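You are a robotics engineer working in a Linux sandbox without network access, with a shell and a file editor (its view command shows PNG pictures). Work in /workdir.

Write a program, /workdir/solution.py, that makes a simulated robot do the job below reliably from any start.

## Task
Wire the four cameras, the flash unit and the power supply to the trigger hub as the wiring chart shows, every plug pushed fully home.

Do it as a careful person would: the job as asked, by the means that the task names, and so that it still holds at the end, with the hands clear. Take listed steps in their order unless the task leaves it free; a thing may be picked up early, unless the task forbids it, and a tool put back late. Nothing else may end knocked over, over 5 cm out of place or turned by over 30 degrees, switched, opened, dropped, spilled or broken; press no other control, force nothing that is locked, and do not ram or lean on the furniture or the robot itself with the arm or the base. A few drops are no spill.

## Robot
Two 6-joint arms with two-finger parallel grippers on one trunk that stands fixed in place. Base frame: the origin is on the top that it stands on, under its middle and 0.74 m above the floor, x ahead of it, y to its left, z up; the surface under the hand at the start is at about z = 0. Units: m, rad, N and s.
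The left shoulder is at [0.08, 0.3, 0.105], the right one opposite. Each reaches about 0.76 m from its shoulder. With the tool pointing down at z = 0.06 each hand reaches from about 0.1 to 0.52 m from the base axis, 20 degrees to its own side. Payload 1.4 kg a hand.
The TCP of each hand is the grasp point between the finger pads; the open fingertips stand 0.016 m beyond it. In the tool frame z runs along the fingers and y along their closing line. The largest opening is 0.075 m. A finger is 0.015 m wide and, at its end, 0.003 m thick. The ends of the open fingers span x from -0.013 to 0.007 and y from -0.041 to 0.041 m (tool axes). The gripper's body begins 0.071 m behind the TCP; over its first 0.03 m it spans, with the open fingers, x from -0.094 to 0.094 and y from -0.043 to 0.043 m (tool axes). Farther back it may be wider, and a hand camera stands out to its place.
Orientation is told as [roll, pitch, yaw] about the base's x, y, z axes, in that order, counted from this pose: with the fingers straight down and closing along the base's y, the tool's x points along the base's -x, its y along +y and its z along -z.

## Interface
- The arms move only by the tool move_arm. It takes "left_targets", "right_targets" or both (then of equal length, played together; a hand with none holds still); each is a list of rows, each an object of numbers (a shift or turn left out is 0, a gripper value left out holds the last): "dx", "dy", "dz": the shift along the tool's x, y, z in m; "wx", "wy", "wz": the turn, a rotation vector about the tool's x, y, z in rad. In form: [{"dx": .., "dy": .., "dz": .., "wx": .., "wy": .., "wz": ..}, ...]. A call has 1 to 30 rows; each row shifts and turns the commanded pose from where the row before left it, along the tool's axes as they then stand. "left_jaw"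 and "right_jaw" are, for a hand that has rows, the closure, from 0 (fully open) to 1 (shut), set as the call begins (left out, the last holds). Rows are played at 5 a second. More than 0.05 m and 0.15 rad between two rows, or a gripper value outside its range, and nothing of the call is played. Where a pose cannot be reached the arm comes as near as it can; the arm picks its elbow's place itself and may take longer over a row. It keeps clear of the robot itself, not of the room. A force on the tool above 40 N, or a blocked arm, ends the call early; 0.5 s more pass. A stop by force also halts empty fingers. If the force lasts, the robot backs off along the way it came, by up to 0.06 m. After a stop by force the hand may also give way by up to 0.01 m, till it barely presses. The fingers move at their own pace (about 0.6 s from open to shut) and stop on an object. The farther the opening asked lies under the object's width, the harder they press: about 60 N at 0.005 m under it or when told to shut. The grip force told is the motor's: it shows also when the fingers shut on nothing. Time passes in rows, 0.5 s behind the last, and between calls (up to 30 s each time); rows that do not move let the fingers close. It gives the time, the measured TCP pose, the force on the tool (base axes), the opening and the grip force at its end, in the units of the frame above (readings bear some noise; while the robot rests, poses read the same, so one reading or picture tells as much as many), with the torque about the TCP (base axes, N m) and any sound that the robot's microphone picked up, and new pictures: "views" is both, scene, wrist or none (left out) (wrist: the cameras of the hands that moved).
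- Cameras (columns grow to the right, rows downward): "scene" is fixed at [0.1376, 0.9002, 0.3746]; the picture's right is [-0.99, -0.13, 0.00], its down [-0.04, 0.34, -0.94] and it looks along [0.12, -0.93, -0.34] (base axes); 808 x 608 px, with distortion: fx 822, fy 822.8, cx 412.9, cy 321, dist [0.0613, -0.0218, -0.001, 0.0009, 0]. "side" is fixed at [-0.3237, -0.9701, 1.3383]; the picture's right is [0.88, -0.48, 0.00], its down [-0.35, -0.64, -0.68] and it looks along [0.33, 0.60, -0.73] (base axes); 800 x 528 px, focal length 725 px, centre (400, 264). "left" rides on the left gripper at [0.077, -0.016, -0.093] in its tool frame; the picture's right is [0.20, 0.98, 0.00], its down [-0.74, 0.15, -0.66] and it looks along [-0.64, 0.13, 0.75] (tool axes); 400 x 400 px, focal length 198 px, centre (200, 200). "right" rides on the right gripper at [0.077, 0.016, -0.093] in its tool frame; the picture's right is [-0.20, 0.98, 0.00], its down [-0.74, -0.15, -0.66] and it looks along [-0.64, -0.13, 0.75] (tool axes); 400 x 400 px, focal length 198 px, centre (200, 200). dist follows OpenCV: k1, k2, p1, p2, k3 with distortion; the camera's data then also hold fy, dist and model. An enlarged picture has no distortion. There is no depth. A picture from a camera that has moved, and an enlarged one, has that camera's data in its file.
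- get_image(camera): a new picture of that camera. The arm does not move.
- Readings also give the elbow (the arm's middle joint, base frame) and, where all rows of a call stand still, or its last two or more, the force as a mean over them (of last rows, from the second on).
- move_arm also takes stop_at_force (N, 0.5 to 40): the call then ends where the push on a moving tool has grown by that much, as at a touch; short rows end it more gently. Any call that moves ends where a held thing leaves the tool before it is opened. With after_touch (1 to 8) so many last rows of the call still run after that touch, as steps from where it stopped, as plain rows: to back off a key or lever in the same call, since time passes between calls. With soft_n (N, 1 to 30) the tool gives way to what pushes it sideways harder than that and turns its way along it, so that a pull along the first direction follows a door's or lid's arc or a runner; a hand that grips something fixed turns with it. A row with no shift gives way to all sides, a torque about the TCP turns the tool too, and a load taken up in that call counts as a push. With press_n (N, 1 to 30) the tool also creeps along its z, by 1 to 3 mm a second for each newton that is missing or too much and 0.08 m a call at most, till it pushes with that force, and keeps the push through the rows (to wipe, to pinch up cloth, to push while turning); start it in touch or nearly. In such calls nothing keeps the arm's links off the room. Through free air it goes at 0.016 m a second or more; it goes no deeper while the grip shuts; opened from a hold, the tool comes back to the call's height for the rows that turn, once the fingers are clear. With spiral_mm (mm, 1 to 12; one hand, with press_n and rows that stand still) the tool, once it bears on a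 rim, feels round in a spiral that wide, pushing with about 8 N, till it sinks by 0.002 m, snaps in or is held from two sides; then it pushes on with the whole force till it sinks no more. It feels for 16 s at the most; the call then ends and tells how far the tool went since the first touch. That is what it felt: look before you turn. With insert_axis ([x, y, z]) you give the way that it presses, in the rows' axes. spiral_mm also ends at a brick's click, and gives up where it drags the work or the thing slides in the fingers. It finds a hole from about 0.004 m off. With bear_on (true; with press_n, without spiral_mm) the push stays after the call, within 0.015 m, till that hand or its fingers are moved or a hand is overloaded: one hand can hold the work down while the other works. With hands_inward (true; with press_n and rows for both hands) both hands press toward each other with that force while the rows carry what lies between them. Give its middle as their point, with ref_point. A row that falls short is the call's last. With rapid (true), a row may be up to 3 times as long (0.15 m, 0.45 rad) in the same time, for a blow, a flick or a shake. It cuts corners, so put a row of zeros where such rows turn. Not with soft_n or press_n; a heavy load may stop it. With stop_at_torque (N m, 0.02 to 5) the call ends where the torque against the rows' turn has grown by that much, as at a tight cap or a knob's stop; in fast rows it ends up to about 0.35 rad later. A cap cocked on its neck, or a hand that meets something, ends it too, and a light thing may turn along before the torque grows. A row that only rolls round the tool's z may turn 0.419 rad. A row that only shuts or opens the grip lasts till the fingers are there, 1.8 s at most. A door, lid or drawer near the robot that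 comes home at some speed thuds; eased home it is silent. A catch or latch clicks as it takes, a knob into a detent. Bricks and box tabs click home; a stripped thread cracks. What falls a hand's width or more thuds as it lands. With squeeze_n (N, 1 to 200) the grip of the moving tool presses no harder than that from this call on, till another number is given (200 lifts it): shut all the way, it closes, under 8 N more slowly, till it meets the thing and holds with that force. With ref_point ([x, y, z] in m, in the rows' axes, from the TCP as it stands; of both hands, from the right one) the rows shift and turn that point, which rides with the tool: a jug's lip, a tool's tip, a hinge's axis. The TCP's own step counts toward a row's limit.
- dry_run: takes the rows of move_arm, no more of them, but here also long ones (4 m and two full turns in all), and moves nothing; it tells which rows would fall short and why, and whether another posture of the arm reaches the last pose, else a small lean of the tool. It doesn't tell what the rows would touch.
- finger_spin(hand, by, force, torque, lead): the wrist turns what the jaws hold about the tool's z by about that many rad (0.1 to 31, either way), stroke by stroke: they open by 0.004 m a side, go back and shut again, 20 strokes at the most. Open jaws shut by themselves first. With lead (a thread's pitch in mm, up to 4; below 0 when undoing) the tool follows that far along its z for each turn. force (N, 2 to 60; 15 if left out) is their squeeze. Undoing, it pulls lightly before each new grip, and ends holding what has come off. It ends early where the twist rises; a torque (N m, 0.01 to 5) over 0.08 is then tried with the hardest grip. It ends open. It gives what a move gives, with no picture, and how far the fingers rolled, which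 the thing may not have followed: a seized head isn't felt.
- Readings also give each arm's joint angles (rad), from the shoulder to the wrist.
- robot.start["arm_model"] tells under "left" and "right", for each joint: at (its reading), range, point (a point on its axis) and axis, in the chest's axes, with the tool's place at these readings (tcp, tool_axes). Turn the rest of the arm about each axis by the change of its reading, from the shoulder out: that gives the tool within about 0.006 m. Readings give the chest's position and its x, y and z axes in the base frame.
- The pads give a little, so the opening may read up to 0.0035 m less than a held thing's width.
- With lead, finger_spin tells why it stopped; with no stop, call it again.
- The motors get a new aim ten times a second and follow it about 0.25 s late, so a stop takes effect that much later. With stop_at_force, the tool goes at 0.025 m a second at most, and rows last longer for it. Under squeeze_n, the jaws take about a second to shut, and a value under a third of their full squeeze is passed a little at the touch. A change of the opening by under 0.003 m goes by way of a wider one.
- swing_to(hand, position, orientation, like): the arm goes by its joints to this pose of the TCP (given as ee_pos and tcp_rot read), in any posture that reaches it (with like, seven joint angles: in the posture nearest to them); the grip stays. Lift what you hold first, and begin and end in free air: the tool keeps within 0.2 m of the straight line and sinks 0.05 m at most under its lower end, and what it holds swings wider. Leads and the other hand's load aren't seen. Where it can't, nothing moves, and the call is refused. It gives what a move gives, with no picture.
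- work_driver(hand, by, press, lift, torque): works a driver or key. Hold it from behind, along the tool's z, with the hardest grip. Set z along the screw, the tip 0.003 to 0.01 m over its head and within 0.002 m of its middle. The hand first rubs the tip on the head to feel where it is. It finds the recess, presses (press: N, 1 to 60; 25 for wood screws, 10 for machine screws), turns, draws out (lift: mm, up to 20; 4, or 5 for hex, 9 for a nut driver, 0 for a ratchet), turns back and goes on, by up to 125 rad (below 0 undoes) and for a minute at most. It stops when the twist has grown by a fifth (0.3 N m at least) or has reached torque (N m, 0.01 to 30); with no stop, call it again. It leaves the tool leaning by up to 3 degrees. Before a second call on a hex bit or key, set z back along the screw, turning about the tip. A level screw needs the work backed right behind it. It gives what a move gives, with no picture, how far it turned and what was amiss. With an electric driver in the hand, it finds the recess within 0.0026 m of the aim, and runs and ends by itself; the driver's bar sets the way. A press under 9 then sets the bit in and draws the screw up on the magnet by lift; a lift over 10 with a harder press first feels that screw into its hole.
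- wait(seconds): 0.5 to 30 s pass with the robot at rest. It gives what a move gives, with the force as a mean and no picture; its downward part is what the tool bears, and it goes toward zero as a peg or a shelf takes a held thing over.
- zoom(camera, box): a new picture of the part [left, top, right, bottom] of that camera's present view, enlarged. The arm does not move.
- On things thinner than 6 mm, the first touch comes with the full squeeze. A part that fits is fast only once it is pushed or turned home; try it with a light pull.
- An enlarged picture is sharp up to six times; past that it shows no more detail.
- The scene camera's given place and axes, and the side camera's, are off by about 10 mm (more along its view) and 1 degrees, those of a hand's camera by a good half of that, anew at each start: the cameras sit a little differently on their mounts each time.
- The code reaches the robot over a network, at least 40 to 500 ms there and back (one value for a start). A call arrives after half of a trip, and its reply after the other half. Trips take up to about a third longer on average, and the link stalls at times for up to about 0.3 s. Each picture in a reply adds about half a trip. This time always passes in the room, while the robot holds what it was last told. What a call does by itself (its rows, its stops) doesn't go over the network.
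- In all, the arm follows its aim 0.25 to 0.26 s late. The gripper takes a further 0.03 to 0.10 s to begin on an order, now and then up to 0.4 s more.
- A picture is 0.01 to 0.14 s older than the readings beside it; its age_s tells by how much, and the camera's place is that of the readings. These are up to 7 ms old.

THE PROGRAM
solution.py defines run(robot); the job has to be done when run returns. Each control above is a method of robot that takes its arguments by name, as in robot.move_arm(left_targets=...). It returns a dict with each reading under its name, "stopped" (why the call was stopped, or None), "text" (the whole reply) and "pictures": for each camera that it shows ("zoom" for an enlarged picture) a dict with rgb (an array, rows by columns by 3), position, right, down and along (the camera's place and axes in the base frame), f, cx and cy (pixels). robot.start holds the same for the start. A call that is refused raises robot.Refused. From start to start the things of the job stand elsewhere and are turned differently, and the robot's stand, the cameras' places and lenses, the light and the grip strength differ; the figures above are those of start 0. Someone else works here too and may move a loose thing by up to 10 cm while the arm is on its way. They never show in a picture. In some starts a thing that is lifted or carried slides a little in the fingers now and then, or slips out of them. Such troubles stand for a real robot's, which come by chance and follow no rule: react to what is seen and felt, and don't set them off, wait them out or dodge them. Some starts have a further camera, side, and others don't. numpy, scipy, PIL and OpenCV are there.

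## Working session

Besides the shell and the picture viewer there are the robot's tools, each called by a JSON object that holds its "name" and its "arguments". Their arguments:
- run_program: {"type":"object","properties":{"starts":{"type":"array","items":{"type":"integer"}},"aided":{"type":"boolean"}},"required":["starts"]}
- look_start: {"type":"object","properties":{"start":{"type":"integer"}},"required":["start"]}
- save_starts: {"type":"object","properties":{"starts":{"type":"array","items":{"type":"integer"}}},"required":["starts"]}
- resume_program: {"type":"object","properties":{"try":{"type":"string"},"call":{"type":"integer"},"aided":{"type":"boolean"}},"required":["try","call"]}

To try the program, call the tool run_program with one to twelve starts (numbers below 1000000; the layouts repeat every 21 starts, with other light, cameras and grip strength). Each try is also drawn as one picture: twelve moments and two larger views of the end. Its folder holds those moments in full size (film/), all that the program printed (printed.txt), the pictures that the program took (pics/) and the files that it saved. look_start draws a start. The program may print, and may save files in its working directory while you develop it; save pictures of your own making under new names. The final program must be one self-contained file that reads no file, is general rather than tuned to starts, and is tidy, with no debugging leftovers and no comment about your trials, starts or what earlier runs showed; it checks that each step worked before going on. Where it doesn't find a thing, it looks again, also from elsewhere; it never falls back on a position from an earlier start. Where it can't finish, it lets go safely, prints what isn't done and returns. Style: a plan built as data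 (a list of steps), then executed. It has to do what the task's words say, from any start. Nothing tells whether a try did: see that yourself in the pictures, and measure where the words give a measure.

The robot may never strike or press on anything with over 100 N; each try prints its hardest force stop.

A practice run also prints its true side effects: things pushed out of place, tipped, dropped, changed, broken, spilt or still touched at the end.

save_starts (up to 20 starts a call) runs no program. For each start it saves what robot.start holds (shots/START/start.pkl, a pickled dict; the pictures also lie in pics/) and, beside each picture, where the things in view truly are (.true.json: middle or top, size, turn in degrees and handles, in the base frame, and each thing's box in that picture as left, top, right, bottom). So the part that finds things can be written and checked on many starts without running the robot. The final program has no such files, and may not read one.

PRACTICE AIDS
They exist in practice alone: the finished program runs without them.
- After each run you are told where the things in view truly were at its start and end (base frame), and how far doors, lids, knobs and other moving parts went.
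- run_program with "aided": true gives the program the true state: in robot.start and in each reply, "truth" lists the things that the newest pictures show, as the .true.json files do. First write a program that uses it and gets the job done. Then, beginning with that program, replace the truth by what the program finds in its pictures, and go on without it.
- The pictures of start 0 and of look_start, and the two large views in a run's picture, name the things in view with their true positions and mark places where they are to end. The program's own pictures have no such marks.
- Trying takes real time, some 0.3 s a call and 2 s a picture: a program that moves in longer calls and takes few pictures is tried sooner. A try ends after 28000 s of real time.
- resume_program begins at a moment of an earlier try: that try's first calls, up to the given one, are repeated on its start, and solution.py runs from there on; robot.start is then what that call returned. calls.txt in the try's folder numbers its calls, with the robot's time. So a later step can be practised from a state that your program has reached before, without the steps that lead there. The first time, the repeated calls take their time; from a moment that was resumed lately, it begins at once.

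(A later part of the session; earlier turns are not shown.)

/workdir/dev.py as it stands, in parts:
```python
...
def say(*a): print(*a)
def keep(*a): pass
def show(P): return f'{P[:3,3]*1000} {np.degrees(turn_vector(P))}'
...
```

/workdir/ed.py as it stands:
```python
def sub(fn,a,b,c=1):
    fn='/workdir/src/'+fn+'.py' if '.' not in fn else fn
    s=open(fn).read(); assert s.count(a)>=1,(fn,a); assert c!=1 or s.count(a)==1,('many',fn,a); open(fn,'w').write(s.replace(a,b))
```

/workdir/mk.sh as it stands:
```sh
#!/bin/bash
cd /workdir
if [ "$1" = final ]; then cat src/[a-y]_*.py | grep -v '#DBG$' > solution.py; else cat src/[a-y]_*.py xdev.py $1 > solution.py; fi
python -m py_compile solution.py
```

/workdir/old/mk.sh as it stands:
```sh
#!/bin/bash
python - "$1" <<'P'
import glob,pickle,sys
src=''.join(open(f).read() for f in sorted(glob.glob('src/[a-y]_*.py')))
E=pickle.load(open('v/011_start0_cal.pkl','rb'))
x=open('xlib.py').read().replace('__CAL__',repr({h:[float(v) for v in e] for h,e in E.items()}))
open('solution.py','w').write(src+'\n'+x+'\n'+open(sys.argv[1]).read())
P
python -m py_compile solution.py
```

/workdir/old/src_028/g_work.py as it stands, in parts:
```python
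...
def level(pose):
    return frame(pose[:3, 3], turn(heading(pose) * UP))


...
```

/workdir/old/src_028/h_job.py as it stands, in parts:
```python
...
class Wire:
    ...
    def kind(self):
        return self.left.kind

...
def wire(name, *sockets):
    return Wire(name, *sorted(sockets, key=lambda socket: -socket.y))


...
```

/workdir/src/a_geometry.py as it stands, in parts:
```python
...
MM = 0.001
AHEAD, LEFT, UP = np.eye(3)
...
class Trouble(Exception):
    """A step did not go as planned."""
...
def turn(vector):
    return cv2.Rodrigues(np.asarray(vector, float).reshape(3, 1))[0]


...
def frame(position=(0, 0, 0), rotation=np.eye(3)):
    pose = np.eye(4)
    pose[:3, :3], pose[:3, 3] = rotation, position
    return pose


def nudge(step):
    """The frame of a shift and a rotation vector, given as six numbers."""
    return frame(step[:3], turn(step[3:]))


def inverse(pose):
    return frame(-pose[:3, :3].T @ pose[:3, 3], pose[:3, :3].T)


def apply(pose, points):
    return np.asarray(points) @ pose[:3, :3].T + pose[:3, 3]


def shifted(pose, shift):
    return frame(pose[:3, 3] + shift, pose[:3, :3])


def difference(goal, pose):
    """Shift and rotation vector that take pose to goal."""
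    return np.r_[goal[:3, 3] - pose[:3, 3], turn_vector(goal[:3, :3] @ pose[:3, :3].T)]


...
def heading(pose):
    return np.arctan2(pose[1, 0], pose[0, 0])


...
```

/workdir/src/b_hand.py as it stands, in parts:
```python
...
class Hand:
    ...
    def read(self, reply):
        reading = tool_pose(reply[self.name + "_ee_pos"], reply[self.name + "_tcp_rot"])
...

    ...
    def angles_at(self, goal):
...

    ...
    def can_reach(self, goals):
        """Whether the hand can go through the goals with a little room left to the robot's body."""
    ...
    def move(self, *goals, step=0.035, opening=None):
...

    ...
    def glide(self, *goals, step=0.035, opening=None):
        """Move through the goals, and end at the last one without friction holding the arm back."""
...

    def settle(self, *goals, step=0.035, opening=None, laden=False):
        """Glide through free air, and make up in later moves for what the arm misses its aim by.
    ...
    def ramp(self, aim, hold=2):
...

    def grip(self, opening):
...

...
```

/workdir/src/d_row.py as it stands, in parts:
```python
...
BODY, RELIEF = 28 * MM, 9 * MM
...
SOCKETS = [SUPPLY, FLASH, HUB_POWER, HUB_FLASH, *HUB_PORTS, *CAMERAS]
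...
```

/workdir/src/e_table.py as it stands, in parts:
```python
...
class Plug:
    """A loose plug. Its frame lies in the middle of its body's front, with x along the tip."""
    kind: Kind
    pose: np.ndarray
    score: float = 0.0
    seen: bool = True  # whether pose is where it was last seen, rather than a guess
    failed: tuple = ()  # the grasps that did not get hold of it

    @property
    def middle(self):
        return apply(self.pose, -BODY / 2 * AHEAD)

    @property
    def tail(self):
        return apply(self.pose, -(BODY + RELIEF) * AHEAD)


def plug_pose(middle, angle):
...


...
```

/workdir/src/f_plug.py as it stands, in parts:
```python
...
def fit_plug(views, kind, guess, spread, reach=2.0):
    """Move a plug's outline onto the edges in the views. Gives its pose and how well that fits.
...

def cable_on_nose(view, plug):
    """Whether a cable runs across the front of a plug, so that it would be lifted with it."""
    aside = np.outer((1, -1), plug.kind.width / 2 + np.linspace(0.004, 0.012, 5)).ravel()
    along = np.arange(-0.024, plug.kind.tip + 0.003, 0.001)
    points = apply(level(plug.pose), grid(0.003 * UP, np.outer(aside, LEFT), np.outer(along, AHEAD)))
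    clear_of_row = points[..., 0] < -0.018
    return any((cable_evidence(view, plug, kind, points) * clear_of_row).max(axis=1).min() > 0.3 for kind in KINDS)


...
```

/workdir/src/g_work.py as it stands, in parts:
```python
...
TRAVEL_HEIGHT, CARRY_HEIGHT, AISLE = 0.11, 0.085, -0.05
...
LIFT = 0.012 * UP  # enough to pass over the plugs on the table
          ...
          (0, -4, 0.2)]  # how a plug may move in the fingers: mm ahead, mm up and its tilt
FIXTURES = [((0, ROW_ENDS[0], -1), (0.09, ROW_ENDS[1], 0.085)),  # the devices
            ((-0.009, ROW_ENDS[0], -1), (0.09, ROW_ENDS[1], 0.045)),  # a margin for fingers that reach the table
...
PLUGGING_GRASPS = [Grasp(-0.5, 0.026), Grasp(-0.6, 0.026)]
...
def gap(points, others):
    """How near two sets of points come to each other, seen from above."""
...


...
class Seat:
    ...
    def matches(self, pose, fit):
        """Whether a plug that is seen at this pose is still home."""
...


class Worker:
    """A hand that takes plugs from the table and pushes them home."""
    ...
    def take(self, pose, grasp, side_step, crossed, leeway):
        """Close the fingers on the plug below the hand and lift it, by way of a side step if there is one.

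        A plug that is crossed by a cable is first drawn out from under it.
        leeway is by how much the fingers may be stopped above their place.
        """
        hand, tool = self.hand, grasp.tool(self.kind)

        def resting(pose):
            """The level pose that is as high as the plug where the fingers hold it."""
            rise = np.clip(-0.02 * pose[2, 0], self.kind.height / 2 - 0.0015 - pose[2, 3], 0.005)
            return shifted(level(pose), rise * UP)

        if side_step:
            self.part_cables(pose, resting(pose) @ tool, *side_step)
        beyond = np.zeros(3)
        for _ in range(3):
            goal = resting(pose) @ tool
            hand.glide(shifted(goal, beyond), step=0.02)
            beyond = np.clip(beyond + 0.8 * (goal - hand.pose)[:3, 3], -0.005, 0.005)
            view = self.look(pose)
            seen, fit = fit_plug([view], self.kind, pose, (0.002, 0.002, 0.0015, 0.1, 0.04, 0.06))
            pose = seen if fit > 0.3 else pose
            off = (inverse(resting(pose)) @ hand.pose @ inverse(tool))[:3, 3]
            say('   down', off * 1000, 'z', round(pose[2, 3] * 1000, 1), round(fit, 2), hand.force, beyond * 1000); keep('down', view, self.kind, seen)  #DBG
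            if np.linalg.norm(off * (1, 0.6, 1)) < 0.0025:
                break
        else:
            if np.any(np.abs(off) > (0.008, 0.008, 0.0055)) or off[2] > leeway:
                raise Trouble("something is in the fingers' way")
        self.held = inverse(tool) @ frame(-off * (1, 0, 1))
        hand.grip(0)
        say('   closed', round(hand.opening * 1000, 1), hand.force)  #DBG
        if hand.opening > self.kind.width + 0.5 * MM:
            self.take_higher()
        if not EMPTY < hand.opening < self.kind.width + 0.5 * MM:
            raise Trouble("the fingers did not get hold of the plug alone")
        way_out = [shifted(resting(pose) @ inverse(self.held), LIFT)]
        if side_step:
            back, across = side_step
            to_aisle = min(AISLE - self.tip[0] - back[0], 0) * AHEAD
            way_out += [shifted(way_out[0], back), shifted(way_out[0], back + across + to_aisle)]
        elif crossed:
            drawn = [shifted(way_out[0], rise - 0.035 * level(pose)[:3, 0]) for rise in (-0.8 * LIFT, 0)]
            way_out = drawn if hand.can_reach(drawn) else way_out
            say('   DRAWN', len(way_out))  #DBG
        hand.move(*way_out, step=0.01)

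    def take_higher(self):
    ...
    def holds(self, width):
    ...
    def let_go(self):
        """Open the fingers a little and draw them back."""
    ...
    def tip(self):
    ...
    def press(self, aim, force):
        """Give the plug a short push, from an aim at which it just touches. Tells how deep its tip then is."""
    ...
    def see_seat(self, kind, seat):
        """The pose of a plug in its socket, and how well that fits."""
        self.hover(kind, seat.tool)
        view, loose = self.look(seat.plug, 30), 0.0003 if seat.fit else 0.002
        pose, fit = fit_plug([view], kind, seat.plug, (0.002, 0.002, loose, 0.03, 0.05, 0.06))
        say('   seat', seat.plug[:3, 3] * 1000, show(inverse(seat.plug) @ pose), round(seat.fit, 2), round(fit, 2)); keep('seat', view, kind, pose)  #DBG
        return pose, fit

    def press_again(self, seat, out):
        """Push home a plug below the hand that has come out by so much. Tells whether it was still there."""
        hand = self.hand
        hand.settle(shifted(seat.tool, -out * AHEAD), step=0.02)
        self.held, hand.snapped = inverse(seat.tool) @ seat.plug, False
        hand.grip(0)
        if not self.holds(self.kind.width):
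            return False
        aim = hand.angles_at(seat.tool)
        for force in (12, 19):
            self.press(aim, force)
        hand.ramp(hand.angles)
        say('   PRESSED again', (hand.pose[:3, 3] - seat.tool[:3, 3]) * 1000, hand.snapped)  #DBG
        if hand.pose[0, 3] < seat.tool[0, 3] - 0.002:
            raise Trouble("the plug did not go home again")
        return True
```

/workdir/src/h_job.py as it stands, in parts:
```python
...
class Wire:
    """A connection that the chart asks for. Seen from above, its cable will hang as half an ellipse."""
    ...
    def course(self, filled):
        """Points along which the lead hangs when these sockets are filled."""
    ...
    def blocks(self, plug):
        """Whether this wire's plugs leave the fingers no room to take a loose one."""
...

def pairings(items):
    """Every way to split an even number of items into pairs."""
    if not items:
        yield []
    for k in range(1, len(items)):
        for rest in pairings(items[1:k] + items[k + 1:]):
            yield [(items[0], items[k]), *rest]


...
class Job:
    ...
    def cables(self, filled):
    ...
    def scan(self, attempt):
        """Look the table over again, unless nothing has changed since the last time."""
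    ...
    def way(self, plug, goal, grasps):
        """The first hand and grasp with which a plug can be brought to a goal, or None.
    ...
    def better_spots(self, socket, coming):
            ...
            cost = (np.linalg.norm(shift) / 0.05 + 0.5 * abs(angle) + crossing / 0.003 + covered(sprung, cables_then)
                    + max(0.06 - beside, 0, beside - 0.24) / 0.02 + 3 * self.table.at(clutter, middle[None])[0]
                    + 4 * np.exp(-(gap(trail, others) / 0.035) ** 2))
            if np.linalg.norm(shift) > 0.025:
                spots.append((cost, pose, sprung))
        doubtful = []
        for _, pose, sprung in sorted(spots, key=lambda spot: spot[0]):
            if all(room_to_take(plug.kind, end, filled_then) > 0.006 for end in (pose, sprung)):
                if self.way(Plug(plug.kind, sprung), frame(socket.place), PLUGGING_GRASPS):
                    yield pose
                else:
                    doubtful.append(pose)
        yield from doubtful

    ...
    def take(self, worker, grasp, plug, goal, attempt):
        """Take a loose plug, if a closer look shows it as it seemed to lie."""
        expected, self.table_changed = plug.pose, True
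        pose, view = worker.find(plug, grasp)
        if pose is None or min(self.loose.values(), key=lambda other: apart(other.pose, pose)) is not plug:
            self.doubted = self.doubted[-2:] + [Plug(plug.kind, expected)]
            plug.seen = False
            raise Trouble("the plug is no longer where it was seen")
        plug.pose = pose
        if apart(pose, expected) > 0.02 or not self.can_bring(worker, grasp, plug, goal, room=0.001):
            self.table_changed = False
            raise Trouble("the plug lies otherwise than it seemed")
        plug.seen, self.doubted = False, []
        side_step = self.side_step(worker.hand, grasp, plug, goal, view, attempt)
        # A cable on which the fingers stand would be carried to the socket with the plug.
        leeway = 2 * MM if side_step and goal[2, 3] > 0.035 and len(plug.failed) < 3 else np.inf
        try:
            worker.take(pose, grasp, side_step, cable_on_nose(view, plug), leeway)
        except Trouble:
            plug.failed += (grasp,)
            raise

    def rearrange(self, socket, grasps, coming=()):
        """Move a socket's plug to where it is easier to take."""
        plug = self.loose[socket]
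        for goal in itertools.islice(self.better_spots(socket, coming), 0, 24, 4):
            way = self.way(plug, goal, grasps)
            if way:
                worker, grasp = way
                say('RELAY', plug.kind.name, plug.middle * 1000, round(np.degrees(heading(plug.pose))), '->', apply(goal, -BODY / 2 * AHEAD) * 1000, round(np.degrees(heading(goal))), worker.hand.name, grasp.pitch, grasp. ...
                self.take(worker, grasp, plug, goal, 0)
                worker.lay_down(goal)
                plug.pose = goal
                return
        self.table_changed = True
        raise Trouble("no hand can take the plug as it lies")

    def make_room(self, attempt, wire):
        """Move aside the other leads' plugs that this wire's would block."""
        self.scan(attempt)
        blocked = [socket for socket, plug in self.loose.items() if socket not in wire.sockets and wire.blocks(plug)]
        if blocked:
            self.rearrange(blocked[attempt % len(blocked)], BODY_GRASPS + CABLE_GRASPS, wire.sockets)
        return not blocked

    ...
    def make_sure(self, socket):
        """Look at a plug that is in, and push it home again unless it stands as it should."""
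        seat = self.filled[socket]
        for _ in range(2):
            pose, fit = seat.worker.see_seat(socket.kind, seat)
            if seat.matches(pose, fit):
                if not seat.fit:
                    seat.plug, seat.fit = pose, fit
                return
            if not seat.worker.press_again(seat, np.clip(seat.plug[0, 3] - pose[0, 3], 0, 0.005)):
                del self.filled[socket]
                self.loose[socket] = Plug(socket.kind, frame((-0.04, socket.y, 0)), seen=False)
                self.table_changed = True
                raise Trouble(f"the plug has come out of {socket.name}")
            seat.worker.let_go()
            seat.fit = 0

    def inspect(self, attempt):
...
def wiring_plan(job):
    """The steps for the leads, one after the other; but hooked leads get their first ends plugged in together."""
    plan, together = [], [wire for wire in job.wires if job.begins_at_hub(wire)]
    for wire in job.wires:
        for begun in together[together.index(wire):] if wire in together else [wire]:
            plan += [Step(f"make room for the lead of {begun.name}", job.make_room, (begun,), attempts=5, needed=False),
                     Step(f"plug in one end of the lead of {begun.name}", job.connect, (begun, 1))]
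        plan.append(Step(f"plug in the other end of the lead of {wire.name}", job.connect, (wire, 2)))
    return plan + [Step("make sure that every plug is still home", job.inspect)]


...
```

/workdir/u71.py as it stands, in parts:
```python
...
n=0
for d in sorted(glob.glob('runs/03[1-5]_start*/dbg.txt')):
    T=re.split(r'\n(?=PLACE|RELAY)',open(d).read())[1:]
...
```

```bash
cd /workdir && grep -B1 -A1 -H "PRESSED again" runs/03[3456]_start*/dbg.txt | grep -E "seat|PRESSED" | sed 's#runs/##; s#/dbg.txt##' | cut -c1-140 | head -150
```

```text
033_start66:   PRESSED again [-1.   0.6 -1.6] False
033_start66-   seat [ -2.1 -59.1  50.2] [ 0.6  0.6 -0.2] [0.2 0.5 0.5] 0 0.95
033_start67:   PRESSED again [ 3.   0.4 -0.3] False
033_start67-   seat [  -1.1 -164.1   49.7] [ 0.1 -0.1  0.7] [-0.   0.1 -0.5] 0 0.93
033_start68:   PRESSED again [ 1.1 -0.1 -0.4] False
033_start68-   seat [ 0.5 61.9 49.5] [-1.  -0.6  0.2] [ 0.1 -1.1 -0.1] 0 0.92
033_start68:   PRESSED again [-0.2 -1.6 -4.2] False
033_start68-   seat [ -0.3 -20.6  51.9] [-0.2  0.3 -0.5] [-0.1  0.3  0.9] 0 0.9
033_start70:   PRESSED again [ 0.3  0.7 -1. ] False
033_start70-   seat [ 0.3 61.3 49.4] [-0.8  0.  -0. ] [ 0.1 -0.9 -0.9] 0 0.91
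033_start73:   PRESSED again [-0.3 -0.3 -0.5] False
033_start73-   seat [ -2.3 -59.8  52.2] [ 0.1  1.2 -0.6] [-0.3 -0.6  0.3] 0 0.93
033_start74:   PRESSED again [ 0.7 -0.5 -0.1] False
033_start74-   seat [ -0.6 -99.6  50.3] [ 0.3 -0.6 -0.2] [-0.1  0.8  0.3] 0 0.99
033_start74:   PRESSED again [-1.2 -0.1 -0.5] False
033_start74-   seat [  -0.8 -164.9   51.5] [-0.6  0.4  0. ] [-0.  -0.6  0.3] 0 0.93
034_start111:   PRESSED again [ 0.9 -0.2  0.4] False
034_start111-   seat [ -1.4 228.3  51.2] [-0.2  0.6  0.1] [-0.   0.3  0.1] 0 0.91
034_start111:   PRESSED again [ 1.9 -0.3 -0. ] False
034_start111-   seat [ -1.8 -19.   50.4] [ 0.1 -0.1  0.5] [0.2 0.6 0.6] 0 0.93
034_start111:   PRESSED again [ 0.3 -0.   1.7] False
034_start111-   seat [ -1.8 -58.5  51.1] [-0.1 -0.4 -0.1] [-0.1  0.  -0.2] 0 0.94
034_start75:   PRESSED again [-0.1  0.1 -1.1] False
034_start75-   seat [ 0.5 21.8 50.5] [-0.7 -0.6 -0.1] [-0.2  0.9 -0.1] 0 0.91
034_start76:   PRESSED again [-1.1  0.7 -0.3] False
034_start76-   seat [  0.3 -58.6  49.9] [-0.5 -0.6  0.1] [-0.  -0.1 -0.1] 0 0.93
034_start76:   PRESSED again [1.5 0.5 1.1] False
034_start76-   seat [  -1.4 -299.2   50.2] [ 0.7  0.1 -0.1] [-0.2  0.8  0.2] 0 0.72
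034_start78:   PRESSED again [ 1.5 -1.  -0.6] False
034_start78-   seat [ -1.7 -19.2  51.9] [ 0.8 -0.6 -0.2] [-0.3 -0.3  0.7] 0 0.95
034_start78:   PRESSED again [ 0.3 -0.3  1.7] False
034_start78-   seat [  0.9 -60.2  51.2] [-0.3  0.3  0.1] [0.2 0.6 0.3] 0 0.93
034_start79:   PRESSED again [ 0.3 -0.5  2.2] False
034_start79-   seat [ -1.9 -60.3  51.2] [-0.1  0.4 -0.2] [-0.1  0.5 -0.2] 0 0.91
034_start79:   PRESSED again [ 1.9 -0.2  1.6] False
034_start79-   seat [ -1.8 -99.8  50.4] [0.5 0.1 0. ] [-0.1  0.7  0.1] 0 0.99
034_start79:   PRESSED again [ 0.8 -0.5 -0.1] False
034_start79-   seat [  -1.2 -165.    51.4] [-0.  -0.1  0.3] [-0.1  0.5  0.6] 0 0.92
034_start80:   PRESSED again [ 1.1 -1.4 -2.4] False
034_start80-   seat [ -1.1 -99.7  50.5] [0.8 0.4 0.1] [-0.3  0.5  0. ] 0 0.99
034_start85:   PRESSED again [-0.2 -0.6 -1. ] False
034_start85-   seat [ -2.4 228.8  51.9] [ 0.4  0.4 -0.6] [-0.2 -0.4  2.1] 0 0.93
034_start85:   PRESSED again [1.1 0.1 0.2] False
034_start85-   seat [ -2.2 -20.   51. ] [-0.5  0.5 -0.1] [0.1 0.3 0.1] 0 0.93
034_start85:   PRESSED again [0.4 1.1 0.6] False
034_start85-   seat [ -2.  -59.6  51.2] [0.2 0.  0. ] [ 0.  -0.   0.2] 0.94 0.94
034_start85:   PRESSED again [ 1.6 -0.7  1. ] False
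034_start85-   seat [ -2.  -59.6  51.2] [ 0.7 -0.9  0.4] [0.1 0.6 0. ] 0 0.94
034_start90:   PRESSED again [-0.7 -0.2 -0.6] False
034_start90-   seat [ -1.3 228.7  51.1] [-0.5  0.3 -0.2] [ 0.1  0.1 -0. ] 0 0.89
034_start90:   PRESSED again [-1.5  0.9 -1.9] False
034_start90-   seat [ -1.1 -59.6  51.7] [-0.3  0.2  0.3] [ 0.1 -0.  -0.8] 0 0.93
035_start84:   PRESSED again [-0.5 -0.7  1.3] False
035_start84-   seat [ -1.8 -19.3  51.3] [ 0.4 -1.1  0. ] [-0.3  0.5 -0.1] 0 0.9
035_start84:   PRESSED again [ 0.6 -0.5  1.4] False
035_start84-   seat [  -1.2 -164.7   51.5] [-0.4  0.2  0.1] [0.1 0.5 0.3] 0 0.92
035_start86:   PRESSED again [ 0.8  0.3 -0.3] False
035_start86-   seat [ -1.3 -19.4  50.2] [ 0.1 -1.1  0.4] [-0.1  0.5 -0.2] 0 0.92
035_start86:   PRESSED again [1.  0.2 0.8] False
035_start86-   seat [-1.3 20.  50.1] [-0.3  0.  -0.1] [-0.4  1.6 -0.3] 0 0.91
035_start87:   PRESSED again [-0.2 -0.   0. ] False
035_start87-   seat [  -1.  -164.6   51.8] [-0.  -0.1  0.2] [-0.  -0.1  0.1] 0 0.91
035_start87:   PRESSED again [ 0.9 -0.2  0.5] False
035_start87-   seat [  -1.7 -299.2   50.7] [ 0.9 -0.8 -0.2] [-0.3  0.7 -0.1] 0 0.69
035_start88:   PRESSED again [ 0.2  0.5 -1.8] False
035_start88-   seat [   0.2 -164.8   49.3] [0.3 0.3 0.4] [-0.   0.6 -0.4] 0 0.93
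035_start89:   PRESSED again [ 0.9 -0.5 -0.8] False
035_start89-   seat [ -2.1 -19.5  51.8] [ 0.7  0.7 -0.6] [-0.6 -0.4 -0.1] 0 0.94
035_start91:   PRESSED again [-1.1  0.7  1.3] False
035_start91-   seat [  1.  167.8  52. ] [-2.4 -1.8 -1.4] [-0.2 -1.  -2.5] 0 0.83
035_start91:   PRESSED again [ 0.3  0.4 -0.5] False
035_start91-   seat [-0.5 60.3 50.2] [-0.6  0.6 -0.1] [ 0.2 -1.  -0.2] 0 0.91
035_start92:   PRESSED again [ 0.7  1.1 -0.9] False
035_start92-   seat [-1.  60.7 51.1] [-0.1  0.3  0.2] [0.1 0.5 0.1] 0 0.93
035_start92:   PRESSED again [ 0.9 -1.3  0.8] False
035_start92-   seat [  -1.3 -164.1   52. ] [ 0.4 -0.8  0.3] [-0.1  0.5 -0.3] 0 0.91
035_start93:   PRESSED again [0.8 0.3 0.7] False
035_start93-   seat [ -4.3 227.5  50. ] [1.8 0.6 0.5] [ 0.8 -0.7  2.2] 0 0.93
035_start93:   PRESSED again [0.3 0.4 0.7] False
035_start93:   PRESSED again [0.1 0.4 0.5] False
035_start93-   seat [ -4.3 227.5  50. ] [1.9 0.2 0.8] [ 0.7 -0.2  1.8] 0 0.93
036_start108:   PRESSED again [-0.2 -0.7  0.5] False
036_start108-   seat [  -1.2 -227.3   52. ] [ 0.2  0.6 -0. ] [-0.3 -0.1 -0.1] 0 0.87
036_start110:   PRESSED again [-0.7 -0.7 -0.7] False
036_start110-   seat [ -1.  -59.   51.5] [-0.  -0.1  0. ] [-0.2  0.2  0.2] 0 0.94
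036_start110:   PRESSED again [ 0.2 -0.4 -0.6] False
036_start110-   seat [  -1.8 -165.1   51.2] [0.4 1.3 0.5] [-0.2  0.1  0.5] 0 0.94
036_start112:   PRESSED again [ 0.4 -0.1 -0. ] False
036_start112-   seat [ -1.7 165.2  52.7] [ 0.4  0.2 -1.3] [ 0.1  2.8 -0.6] 0 0.89
036_start112:   PRESSED again [0.1 0.8 1.1] False
036_start114:   PRESSED again [ 1.5 -0.6  1.5] False
036_start114-   seat [  -1.6 -228.1   51.4] [-0.1  0.3 -0. ] [-0.   0.7  0. ] 0 0.87
036_start115:   PRESSED again [ 1.4 -1.8 -0.1] False
036_start115-   seat [ -1.6 301.2  49.3] [ 0.5 -0.4  0.6] [-0.   0.3 -0.1] 0 0.89
036_start117:   PRESSED again [-1.7 -0.6 -1.3] False
036_start117-   seat [ -1.1 -20.   51.1] [-0.9  0.8 -0.2] [ 0.1 -0.2  0.1] 0 0.9
036_start132:   PRESSED again [ 0.8  0.1 -0.3] False
036_start132-   seat [-1.  20.3 50.5] [-0.5  0.5  0.3] [ 0.1 -1.3  0.7] 0 0.9
036_start132:   PRESSED again [2.  0.9 0.8] False
036_start132-   seat [ -0.9 164.9  51.2] [-0.4  0.3 -0. ] [0.1 0.2 0.1] 0 0.76
036_start132:   PRESSED again [0.7 0.2 0.9] False
036_start132-   seat [ -1.6 -58.9  51.5] [ 0.2 -0.3  0.4] [ 0.1  1.1 -0. ] 0 0.91
036_start132:   PRESSED again [ 0.4 -0.5 -0.5] False
036_start132-   seat [ -0.9 -99.2  50.7] [ 0.5 -0.3  0.4] [0.2 1.  0.2] 0 0.98
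036_start136:   PRESSED again [-0.3 -0.2 -0.6] False
036_start136-   seat [-1.3 20.3 51.7] [-0.1  0.4 -0.4] [-0.   0.2  0.1] 0 0.92
036_start136:   PRESSED again [-0.8 -0.3 -0.5] False
036_start136-   seat [  -1.5 -164.8   51.7] [-0.4  1.3  0.1] [0.  0.2 0.1] 0 0.92
036_start136:   PRESSED again [-0.5 -0.1  0.4] False
036_start136-   seat [  -1.8 -227.2   51.4] [ 0.1 -0.3  0.3] [-0.2  0.2 -0. ] 0 0.86
```

```bash
cd /workdir && cat > p37.py <<'EOF'
from ed import sub
# --- re-seat
sub('g_work','''FIXTURES = [((0, ROW''','''ASKEW = list(itertools.product((1, 5), (0, -0.25), (-0.3, -0.15, 0, 0.15, 0.3)))  # in a socket: mm out, tilt and turn
PLAY = np.array([(-7 * MM, -3 * MM, -1 * MM, 0, -0.15, -0.35),
                 (0, 3 * MM, 1 * MM, 0, 0.05, 0.35)])  # how far a plug can shift and turn without leaving its socket
FIXTURES = [((0, ROW''')
sub('g_work','''        say('   seat', seat.plug[:3, 3] * 1000, show(inverse(seat.plug) @ pose), round(seat.fit, 2), round(fit, 2)); keep('seat', view, kind, pose)  #DBG
        return pose, fit
''','''        if not seat.matches(pose, fit):
            say('   first seat', show(inverse(seat.plug) @ pose), round(fit, 2))  #DBG
            guesses = [seat.plug @ nudge([0, 0, 0, 0, tilt, yaw]) @ frame(-out * MM * AHEAD) for out, tilt, yaw in ASKEW]
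            other = max((fit_plug([view], kind, guess, (0.002, 0.001, 0.001, 0.05, 0.1, 0.08)) for guess in guesses),
                        key=lambda option: option[1])
            pose, fit = other if other[1] > fit + 0.05 else (pose, fit)
        say('   seat', seat.plug[:3, 3] * 1000, show(inverse(seat.plug) @ pose), round(seat.fit, 2), round(fit, 2)); keep('seat', view, kind, pose)  #DBG
        return pose, fit
''')
s=open('src/g_work.py').read()
i=s.index('    def press_again(')
s=s[:i]+'''    def press_again(self, seat, pose):
        """Straighten the plug below the hand, which is seen at this pose, and push it home.

        Tells whether the fingers got hold of it.
        """
        hand, moved = self.hand, np.clip(difference(pose, seat.plug), *PLAY)
        self.held, hand.snapped = inverse(seat.tool) @ seat.plug, False
        tool = seat.plug @ nudge(moved) @ inverse(self.held)
        hand.settle(shifted(tool, 0.03 * UP), tool, step=0.02)
        hand.grip(0)
        say('   regrip', moved[:3] * 1000, np.degrees(moved[3:]), round(hand.opening * 1000, 1))  #DBG
        if not self.holds(self.kind.width):
            return False
        hand.move(shifted(seat.tool, moved[0] * AHEAD), step=0.002)
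        aim = hand.angles_at(seat.tool)
        for force in (12, 19, 24, 29):
            self.press(aim, force)
            if hand.snapped or (force >= 19 and hand.pose[0, 3] > seat.tool[0, 3] - 1 * MM):
                break
        hand.ramp(hand.angles)
        say('   PRESSED again', (hand.pose[:3, 3] - seat.tool[:3, 3]) * 1000, hand.snapped)  #DBG
        if hand.pose[0, 3] < seat.tool[0, 3] - 2 * MM and not hand.snapped:
            raise Trouble("the plug did not go home again")
        return True


'''
open('src/g_work.py','w').write(s)
sub('h_job','''        for _ in range(2):
            pose, fit = seat.worker.see_seat(socket.kind, seat)
            if seat.matches(pose, fit):
                if not seat.fit:
                    seat.plug, seat.fit = pose, fit
                return
            if not seat.worker.press_again(seat, np.clip(seat.plug[0, 3] - pose[0, 3], 0, 0.005)):
                del self.filled[socket]
                self.loose[socket] = Plug(socket.kind, frame((-0.04, socket.y, 0)), seen=False)
                self.table_changed = True
                raise Trouble(f"the plug has come out of {socket.name}")
            seat.worker.let_go()
            seat.fit = 0
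''','''        for _ in range(3):
            pose, fit = seat.worker.see_seat(socket.kind, seat)
            if seat.matches(pose, fit):
                if not seat.fit:
                    seat.plug, seat.fit = pose, fit
                return
            pressed = seat.worker.press_again(seat, pose if fit > 0.6 else seat.plug)
            seat.worker.let_go()
            seat.fit = 0 if pressed else seat.fit
        if not pressed:
            del self.filled[socket]
            self.loose[socket] = Plug(socket.kind, frame((-0.04, socket.y, 0)), seen=False)
            self.table_changed = True
            raise Trouble(f"the plug has come out of {socket.name}")
''')
# --- scoop
sub('f_plug','''def cable_on_nose(view, plug):
    """Whether a cable runs across the front of a plug, so that it would be lifted with it."""
''','''def cable_on_nose(view, plug, beyond):
    """Whether a cable runs across the front of a plug, or so far beyond it, and would be lifted with it."""
''')
sub('f_plug','plug.kind.tip + 0.003, 0.001)','plug.kind.tip + beyond, 0.001)')
sub('h_job','''        try:
            worker.take(pose, grasp, side_step, cable_on_nose(view, plug), leeway)
''','''        # A cable that hangs over the plug shows farther ahead than it is.
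        beyond = 0.04 if gap(plug.middle[None], self.cables(self.filled)) < 0.05 else 0.003
        try:
            worker.take(pose, grasp, side_step, cable_on_nose(view, plug, beyond), leeway)
''')
sub('g_work','''        way_out = [shifted(resting(pose) @ inverse(self.held), LIFT)]
        if side_step:
            back, across = side_step
            to_aisle = min(AISLE - self.tip[0] - back[0], 0) * AHEAD
            way_out += [shifted(way_out[0], back), shifted(way_out[0], back + across + to_aisle)]
        elif crossed:
            drawn = [shifted(way_out[0], rise - 0.035 * level(pose)[:3, 0]) for rise in (-0.8 * LIFT, 0)]
            way_out = drawn if hand.can_reach(drawn) else way_out
            say('   DRAWN', len(way_out))  #DBG
        hand.move(*way_out, step=0.01)
''','''        self.lift(resting(pose), side_step, crossed)

    def lift(self, pose, side_step, crossed):
        """Lift the held plug from a pose. One that is crossed by a cable is first drawn out from under it."""
        back, across = side_step or np.zeros((2, 3))
        drawn, shifts = -0.035 * pose[:3, 0], [LIFT]
        tool = pose @ inverse(self.held)
        if crossed and np.linalg.norm(back) < 0.03 and self.hand.can_reach([shifted(tool, drawn + 0.2 * LIFT)]):
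            back, shifts = drawn, [drawn + 0.2 * LIFT, drawn + LIFT]
            say('   DRAWN', bool(side_step))  #DBG
        if side_step:
            shifts += [back + LIFT, back + across + LIFT + min(AISLE - self.tip[0] - back[0], 0) * AHEAD]
        self.hand.move(*(shifted(tool, shift) for shift in shifts), step=0.01)
''')
sub('g_work','''        A plug that is crossed by a cable is first drawn out from under it.
        leeway''','''        leeway''')
# --- pre-move
sub('h_job','''def pairings(items):''','''def buried(pose, cables):
    """Whether cables come down on a plug, so that the fingers cannot get under them."""
    return gap(apply(pose, np.outer(np.linspace(-BODY, 0, 8), AHEAD)), cables[cables[:, 2] < 0.03]) < 0.01


def pairings(items):''')
sub('h_job','''        """Move aside the other leads' plugs that this wire's would block."""
        self.scan(attempt)
        blocked = [socket for socket, plug in self.loose.items() if socket not in wire.sockets and wire.blocks(plug)]
        if blocked:
''','''        """Move aside the other leads' plugs that this wire would block or bury."""
        self.scan(attempt)
        others = {socket: plug for socket, plug in self.loose.items() if socket not in wire.sockets}
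        blocked = ([socket for socket, plug in others.items() if wire.blocks(plug)]
                   or [socket for socket, plug in others.items()
                       if plug.moves < 2 and buried(plug.pose, wire.course(wire.sockets))])
        if blocked:
''')
sub('h_job','''                plug.pose = goal
                return''','''                plug.pose, plug.moves = goal, plug.moves + 1
                return''')
sub('e_table','''    failed: tuple = ()  # the grasps that did not get hold of it
''','''    failed: tuple = ()  # the grasps that did not get hold of it
    moves: int = 0  # how often it has been laid elsewhere
''')
sub('h_job','''                if self.way(Plug(plug.kind, sprung), frame(socket.place), PLUGGING_GRASPS):''','''                if (not any(buried(end, cables_then) for end in (pose, sprung))
                        and self.way(Plug(plug.kind, sprung), frame(socket.place), PLUGGING_GRASPS)):''')
sub('h_job','attempts=5, needed=False','attempts=7, needed=False')
EOF
python p37.py && ./mk.sh && python - <<'EOF'
from dev import *
import re,ast
S={round(s.y*1000):s for s in SOCKETS}
for d in sorted(glob.glob('runs/03[3456]_start*'),key=lambda d:(int(d.split('start')[1])%21,d)):
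    L=open(d+'/dbg.txt').read().split('\n'); lay=int(d.split('start')[1])%21
    l=next(l for l in L if l.startswith('leads')); A=ast.literal_eval(l[6:])
    wires=[];P={}
    for a,b in zip(A[::2],A[1::2]):
        sa,sb=S[a[0]],S[b[0]]; dev,port=(sa,sb) if abs(sa.y)>abs(sb.y) else (sb,sa); wires.append(Wire(str(a[0]),dev,port))
        for e in(a,b): P[S[e[0]]]=Plug(S[e[0]].kind,plug_pose((e[1]/1000,e[2]/1000,0.0055),np.radians(e[3])))
    out=[]
    for i,w in enumerate(wires):
        c=w.course(w.sockets)
        for w2 in wires[i+1:]:
            for s in w2.sockets:
                p=P[s]
                if buried(p.pose,c): out.append(f'[{w.name}>{round(s.y*1000)} at {p.middle[0]*1000:.0f},{p.middle[1]*1000:.0f} h{np.degrees(heading(p.pose)):.0f}]')
    print(lay,d[5:],*out)
EOF
```

```text
0 033_start63
0 035_start84
1 033_start64 [165>60 at -116,144 h-5] [300>60 at -116,144 h-5]
1 034_start85 [165>60 at -123,141 h-10]
1 036_start106 [165>60 at -124,141 h-10]
2 033_start65
2 035_start86
3 033_start66
3 035_start87
3 036_start108
4 033_start67 [-60>-20 at -130,-149 h10] [228>165 at -123,89 h25] [228>100 at -136,195 h-30]
4 035_start88 [-60>-20 at -128,-150 h5] [228>165 at -124,87 h25] [228>100 at -138,196 h-30]
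4 036_start109 [-60>-20 at -130,-150 h5] [228>165 at -124,89 h25] [228>100 at -138,195 h-35]
5 033_start68 [228>100 at -126,209 h0] [-20>-165 at -123,-100 h-35]
5 035_start89 [228>100 at -125,206 h0] [-20>-165 at -123,-100 h-35]
5 036_start110 [228>100 at -125,209 h0]
6 033_start69 [-20>-60 at -110,-40 h-15] [-20>-165 at -133,-104 h-20]
6 034_start111 [-20>-60 at -109,-40 h-15] [-20>-165 at -133,-104 h-20]
6 034_start90 [-20>-60 at -106,-41 h-15] [-20>-165 at -131,-105 h-20]
6 036_start132
7 033_start70 [228>165 at -120,85 h15]
7 035_start91 [228>165 at -121,85 h15]
7 036_start112 [228>165 at -123,85 h15]
7 036_start133 [228>165 at -120,86 h15]
8 034_start71
8 035_start92
9 033_start72 [300>60 at -145,131 h-10]
9 035_start93 [300>60 at -145,132 h-10]
9 036_start114 [300>228 at -130,200 h-10] [300>60 at -146,134 h-10]
10 033_start73
10 035_start94
10 036_start115
10 036_start136
11 033_start74
11 035_start95
12 034_start75
12 035_start96
12 036_start117
13 034_start76 [-60>-20 at -130,-159 h30] [165>60 at -171,130 h-25] [300>228 at -146,195 h-20]
13 035_start97 [-60>-20 at -131,-160 h30] [165>60 at -171,131 h-25] [300>228 at -146,195 h-25]
14 034_start77 [228>100 at -114,205 h-5]
15 034_start78 [-60>-20 at -115,-168 h-25] [165>60 at -144,150 h0]
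16 034_start79 [-60>-228 at -100,-79 h-5]
17 034_start80 [165>60 at -95,149 h-20]
18 034_start81
19 033_start82 [-60>-20 at -146,-154 h-15]
19 036_start103 [-60>-20 at -146,-154 h-15]
20 034_start83
```

```bash
cd /workdir && cat > xhook.py <<'EOF'
_press=Worker.press; _plug_in=Worker.plug_in; _cap=[False]; _cnt=[0]
def press(self,aim,force):
    if _cap[0] and force>=13:
        r=_press(self,aim,8)
        if self.tip[0]>self.depth+0.0035: self.hand.snapped=True; return r
    return _press(self,aim,force)
def plug_in(self,socket):
    _cap[0]=True
    try: seat=_plug_in(self,socket)
    finally: _cap[0]=False
    k=_cnt[0]; _cnt[0]+=1
    d=max(-0.001-seat.plug[0,3],0)
    seat.plug,seat.tool=shifted(seat.plug,d*AHEAD),shifted(seat.tool,d*AHEAD)
    yaw=(0.2,-0.2,0.1,-0.25)[k%4]; out=(0.004,0.005,0.003)[k%3]
    piv=frame(0.002*AHEAD)
    goal=seat.plug@piv@frame(rotation=turn(yaw*UP))@inverse(piv)@frame(-out*AHEAD)@inverse(self.held)
    try: self.hand.glide(goal,step=0.002)
    except Trouble as t: say('hook',t)
    say('HOOK',socket.name,round(d*1000,1),yaw,out,show(inverse(seat.plug)@self.hand.pose@self.held))
    return seat
Worker.press=press; Worker.plug_in=plug_in
EOF
./mk.sh xhook.py
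```

```text
(no output)
```

{"name": "run_program", "arguments": {"starts": [133,109,65,71]}}

```text
start 133: the program ran to its end; ended at 3277 s after 2038 calls; force stops 0; side effects: none; picture: runs/037_start133/film.png
truly, at the start (base frame, m): power lead middle [0.278, 0.301, 0.003]; power plug middle [0.387, 0.316, 0.006], turned -100.0 degrees; power plug middle [0.375, 0.249, 0.006], turned -100.0 degrees; sync lead middle [0.288, -0.321, 0.003]; sync plug middle [0.392, -0.267, 0.006], turned -90.0 degrees; sync plug middle [0.392, -0.335, 0.006], turned -90.0 degrees; data lead middle [0.272, 0.077, 0.003]; data plug middle [0.348, 0.156, 0.006], turned -62.0 degrees; data plug middle [0.38, 0.097, 0.006], turned -61.0 degrees; data lead middle [0.215, -0.025, 0.003]; data plug middle [0.312, 0.026, 0.006], turned -76.0 degrees; data plug middle [0.323, -0.039, 0.006], turned -80.0 degrees; data lead middle [0.326, -0.065, 0.003]; data plug middle [0.41, 0.011, 0.006], turned -107.0 degrees; data plug middle [0.39, -0.055, 0.006], turned -107.0 degrees; data lead middle [0.207, -0.262, 0.003]
truly, at the end (base frame, m): power lead middle [0.278, 0.301, 0.003]; power plug middle [0.387, 0.316, 0.006], turned -100.0 degrees; power plug middle [0.375, 0.249, 0.006], turned -100.0 degrees; sync lead middle [0.331, -0.268, 0.027]; sync plug middle [0.423, -0.16, 0.05], turned -89.0 degrees; sync plug middle [0.423, -0.36, 0.05], turned -90.0 degrees; data lead middle [0.331, 0.139, 0.007]; data plug middle [0.416, 0.167, 0.037], turned -87.0 degrees; data plug middle [0.402, 0.201, 0.008], turned -29.0 degrees; data lead middle [0.318, 0.036, 0.016]; data plug middle [0.411, 0.118, 0.006], turned -72.0 degrees; data plug middle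 [0.421, -0.04, 0.05], turned -90.0 degrees; data lead middle [0.342, -0.203, 0.033]; data plug middle [0.421, -0.08, 0.05], turned -90.0 degrees; data plug middle [0.421, -0.288, 0.05], turned -91.0 degrees; data lead middle [0.321, -0.169, 0.024]
 of the lead of the red camera: the plug is no longer where it was seen
plug in the other end of the lead of the red camera: the plug is no longer where it was seen
plug in the other end of the lead of the red camera: the plug did not go into camera 1 from the left
plug in the other end of the lead of the red camera: the left arm stopped: stopped in row 8 (left hand): the held thing left the tool; the commanded pose is now the measured one
plug in the other end of the lead of the red camera: the plug has come out of camera 1 from the left
plug in one end of the lead of the green camera: the plug has come out of camera 2 from the left
plug in one end of the lead of the green camera: the plug has come out of camera 2 from the left
plug in one end of the lead of the green camera: the plug has come out of CAM 2
plug in the other end of the lead of the green camera: no hand can take the plug as it lies
plug in the other end of the lead of the green camera: no hand can take the plug as it lies
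plug in the other end of the lead of the green camera: no hand can take the plug as it lies
plug in the other end of the lead of the green camera: no hand can take the plug as it lies
plug in the other end of the lead of the green camera: no hand can take the plug as it lies
plug in the other end of the lead of the green camera: no hand can take the plug as it lies
plug in the other end of the lead of the green camera: no hand can take the plug as it lies
plug in the other end of the lead of the green camera: no hand can take the plug as it lies
plug in the other end of the lead of the green camera: no hand can take the plug as it lies
plug in the other end of the lead of the green camera: no hand can take the plug as it lies
plug in the other end of the lead of the green camera: no hand can take the plug as it lies
plug in the other end of the lead of the green camera: no hand can take the plug as it lies
plug in the other end of the lead of the green camera: no hand can take the plug as it lies
plug in the other end of the lead of the green camera: no hand can take the plug as it lies
plug in the other end of the lead of the green camera: no hand can take the plug as it lies
plug in the other end of the lead of the green camera: no hand can take the plug as it lies
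Not done: plug in the other end of the lead of the green camera; plug in one end of the lead of the power supply; plug in the other end of the lead of the power supply; make sure that every plug is still home

start 109: the program ran to its end; ended at 2942 s after 1598 calls; force stops 0; side effects: none; picture: runs/037_start109/film.png
truly, at the start (base frame, m): power lead middle [0.228, 0.423, 0.003]; power plug middle [0.334, 0.394, 0.006], turned -124.0 degrees; power plug middle [0.296, 0.337, 0.006], turned -122.0 degrees; sync lead middle [0.261, -0.239, 0.003]; sync plug middle [0.36, -0.187, 0.006], turned -80.0 degrees; sync plug middle [0.371, -0.254, 0.006], turned -80.0 degrees; data lead middle [0.287, 0.327, 0.003]; data plug middle [0.395, 0.342, 0.006], turned -101.0 degrees; data plug middle [0.383, 0.275, 0.006], turned -100.0 degrees; data lead middle [0.23, 0.153, 0.004]; data plug middle [0.31, 0.23, 0.006], turned -64.0 degrees; data plug middle [0.338, 0.167, 0.006], turned -63.0 degrees; data lead middle [0.266, 0.09, 0.004]; data plug middle [0.373, 0.118, 0.006], turned -94.0 degrees; data plug middle [0.368, 0.051, 0.006], turned -94.0 degrees; data lead middle [0.207, -0.057, 0.003]
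truly, at the end (base frame, m): power lead middle [0.227, 0.404, 0.003]; power plug middle [0.334, 0.394, 0.006], turned -120.0 degrees; power plug middle [0.299, 0.31, 0.007], turned -124.0 degrees; sync lead middle [0.261, -0.239, 0.003]; sync plug middle [0.36, -0.187, 0.006], turned -80.0 degrees; sync plug middle [0.371, -0.254, 0.006], turned -80.0 degrees; data lead middle [0.323, 0.278, 0.019]; data plug middle [0.416, 0.363, 0.046], turned -76.0 degrees; data plug middle [0.421, 0.2, 0.05], turned -91.0 degrees; data lead middle [0.308, 0.164, 0.021]; data plug middle [0.375, 0.25, 0.008], turned -79.0 degrees; data plug middle [0.421, 0.16, 0.05], turned -90.0 degrees; data lead middle [0.324, 0.049, 0.03]; data plug middle [0.421, 0.08, 0.05], turned -91.0 degrees; data plug middle [0.421, -0.025, 0.05], turned -91.0 degrees; data lead middle [0.204, -0.052, 0.003]
plug in one end of the lead of the yellow camera: the left arm stopped: stopped in row 8 (left hand): the held thing left the tool; the commanded pose is now the measured one
plug in one end of the lead of the green camera: the plug has come out of CAM 2
plug in the other end of the lead of the red camera: the plug has come out of camera 1 from the left
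plug in the other end of the lead of the red camera: the left arm stopped: stopped in row 10 (left hand): the arm was blocked; the commanded pose is now the measured one
plug in the other end of the lead of the green camera: the plug has come out of camera 2 from the left
plug in the other end of the lead of the green camera: the plug has come out of camera 2 from the left
plug in the other end of the lead of the green camera: the plug has come out of camera 2 from the left
plug in the other end of the lead of the green camera: the plug has come out of camera 2 from the left
plug in the other end of the lead of the green camera: the plug has come out of camera 2 from the left
plug in the other end of the lead of the green camera: the plug has come out of camera 2 from the left
plug in the other end of the lead of the green camera: the plug has come out of camera 2 from the left
plug in the other end of the lead of the green camera: the plug has come out of camera 2 from the left
plug in the other end of the lead of the green camera: the plug has come out of camera 2 from the left
plug in the other end of the lead of the green camera: the plug has come out of camera 2 from the left
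plug in the other end of the lead of the green camera: the plug has come out of camera 2 from the left
Not done: plug in the other end of the lead of the green camera; plug in one end of the lead of the power supply; plug in the other end of the lead of the power supply; plug in one end of the lead of the blue camera; plug in the other end of the lead of the blue camera; plug in one end of the lead of the flash unit; plug in the other end of the lead of the flash unit; make sure that every plug is still home

start 65: the program ran to its end; ended at 3301 s after 1722 calls; force stops 0; side effects: none; picture: runs/037_start65/film.png
truly, at the start (base frame, m): power lead middle [0.273, 0.405, 0.003]; power plug middle [0.382, 0.396, 0.006], turned -113.0 degrees; power plug middle [0.355, 0.334, 0.006], turned -113.0 degrees; sync lead middle [0.305, -0.397, 0.003]; sync plug middle [0.366, -0.304, 0.006], turned -51.0 degrees; sync plug middle [0.409, -0.357, 0.006], turned -51.0 degrees; data lead middle [0.231, 0.227, 0.003]; data plug middle [0.328, 0.278, 0.006], turned -80.0 degrees; data plug middle [0.34, 0.211, 0.006], turned -80.0 degrees; data lead middle [0.266, 0.056, 0.003]; data plug middle [0.347, 0.131, 0.006], turned -65.0 degrees; data plug middle [0.375, 0.069, 0.006], turned -65.0 degrees; data lead middle [0.241, -0.06, 0.003]; data plug middle [0.331, 0.001, 0.006], turned -74.0 degrees; data plug middle [0.35, -0.064, 0.006], turned -74.0 degrees; data lead middle [0.213, -0.195, 0.003]
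truly, at the end (base frame, m): power lead middle [0.273, 0.405, 0.003]; power plug middle [0.382, 0.396, 0.006], turned -113.0 degrees; power plug middle [0.355, 0.334, 0.006], turned -113.0 degrees; sync lead middle [0.33, -0.167, 0.027]; sync plug middle [0.423, -0.06, 0.05], turned -90.0 degrees; sync plug middle [0.423, -0.26, 0.05], turned -91.0 degrees; data lead middle [0.323, 0.189, 0.011]; data plug middle [0.416, 0.262, 0.038], turned -75.0 degrees; data plug middle [0.415, 0.104, 0.043], turned -100.0 degrees; data lead middle [0.326, 0.122, 0.023]; data plug middle [0.421, 0.205, 0.05], turned -90.0 degrees; data plug middle [0.421, 0.06, 0.049], turned -90.0 degrees; data lead middle [0.325, -0.041, 0.023]; data plug middle [0.421, 0.02, 0.05], turned -90.0 degrees; data plug middle [0.421, -0.125, 0.049], turned -92.0 degrees; data lead middle [0.312, -0.057, 0.019]
plug in the other end of the lead of the yellow camera: the plug has come out of camera 3 from the left
plug in the other end of the lead of the yellow camera: the plug is no longer where it was seen
plug in one end of the lead of the blue camera: the plug has come out of CAM 3
plug in one end of the lead of the blue camera: the plug has come out of CAM 3
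plug in the other end of the lead of the blue camera: the plug has come out of CAM 3
plug in one end of the lead of the red camera: the plug has come out of CAM 1
plug in the other end of the lead of the red camera: the plug has come out of camera 1 from the left
the left arm stopped: out of reach
plug in the other end of the lead of the red camera: the fingers did not get hold of the plug alone
plug in the other end of the lead of the red camera: the fingers did not get hold of the plug alone
plug in the other end of the lead of the red camera: the fingers did not get hold of the plug alone
plug in the other end of the lead of the red camera: the fingers did not get hold of the plug alone
plug in the other end of the lead of the red camera: the fingers did not get hold of the plug alone
plug in the other end of the lead of the red camera: the fingers did not get hold of the plug alone
plug in the other end of the lead of the red camera: the fingers did not get hold of the plug alone
Not done: plug in the other end of the lead of the red camera; plug in one end of the lead of the power supply; plug in the other end of the lead of the power supply; make sure that every plug is still home

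start 71: the program ran to its end; ended at 1797 s after 1043 calls; force stops 0; side effects: none; picture: runs/037_start71/film.png
truly, at the start (base frame, m): power lead middle [0.229, 0.37, 0.003]; power plug middle [0.334, 0.4, 0.006], turned -93.0 degrees; power plug middle [0.331, 0.332, 0.006], turned -93.0 degrees; sync lead middle [0.285, -0.254, 0.003]; sync plug middle [0.395, -0.233, 0.006], turned -98.0 degrees; sync plug middle [0.387, -0.301, 0.006], turned -97.0 degrees; data lead middle [0.274, 0.206, 0.003]; data plug middle [0.375, 0.248, 0.006], turned -85.0 degrees; data plug middle [0.381, 0.18, 0.006], turned -85.0 degrees; data lead middle [0.289, 0.096, 0.003]; data plug middle [0.393, 0.133, 0.006], turned -89.0 degrees; data plug middle [0.394, 0.065, 0.006], turned -89.0 degrees; data lead middle [0.232, -0.021, 0.003]; data plug middle [0.339, -0.001, 0.006], turned -98.0 degrees; data plug middle [0.33, -0.069, 0.006], turned -98.0 degrees; data lead middle [0.206, -0.213, 0.004]
truly, at the end (base frame, m): power lead middle [0.228, 0.37, 0.003]; power plug middle [0.334, 0.4, 0.006], turned -93.0 degrees; power plug middle [0.331, 0.332, 0.006], turned -93.0 degrees; sync lead middle [0.326, -0.158, 0.031]; sync plug middle [0.423, -0.06, 0.05], turned -90.0 degrees; sync plug middle [0.419, -0.26, 0.049], turned -91.0 degrees; data lead middle [0.312, 0.2, 0.005]; data plug middle [0.375, 0.338, 0.006], turned -42.0 degrees; data plug middle [0.416, 0.104, 0.039], turned -99.0 degrees; data lead middle [0.323, 0.133, 0.026]; data plug middle [0.421, 0.205, 0.05], turned -90.0 degrees; data plug middle [0.421, 0.06, 0.049], turned -91.0 degrees; data lead middle [0.33, -0.084, 0.031]; data plug middle [0.421, 0.02,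 0.05], turned -90.0 degrees; data plug middle [0.421, -0.188, 0.05], turned -90.0 degrees; data lead middle [0.32, -0.067, 0.022]
plug in the other end of the lead of the yellow camera: the right arm stopped: stopped in row 12 (right hand): the arm was blocked; the commanded pose is now the measured one
plug in one end of the lead of the blue camera: the plug has come out of CAM 3
plug in one end of the lead of the red camera: the plug has come out of CAM 1
plug in one end of the lead of the red camera: the plug is no longer where it was seen
plug in one end of the lead of the red camera: the plug is no longer where it was seen
plug in one end of the lead of the red camera: the plug is no longer where it was seen
plug in one end of the lead of the red camera: no hand can take the plug as it lies
plug in one end of the lead of the red camera: no hand can take the plug as it lies
plug in one end of the lead of the red camera: no hand can take the plug as it lies
plug in one end of the lead of the red camera: no hand can take the plug as it lies
plug in one end of the lead of the red camera: no hand can take the plug as it lies
plug in one end of the lead of the red camera: no hand can take the plug as it lies
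plug in one end of the lead of the red camera: no hand can take the plug as it lies
plug in one end of the lead of the red camera: no hand can take the plug as it lies
plug in one end of the lead of the red camera: no hand can take the plug as it lies
plug in one end of the lead of the red camera: no hand can take the plug as it lies
plug in one end of the lead of the red camera: no hand can take the plug as it lies
Not done: plug in one end of the lead of the red camera; plug in the other end of the lead of the red camera; plug in one end of the lead of the power supply; plug in the other end of the lead of the power supply; make sure that every plug is still home
```

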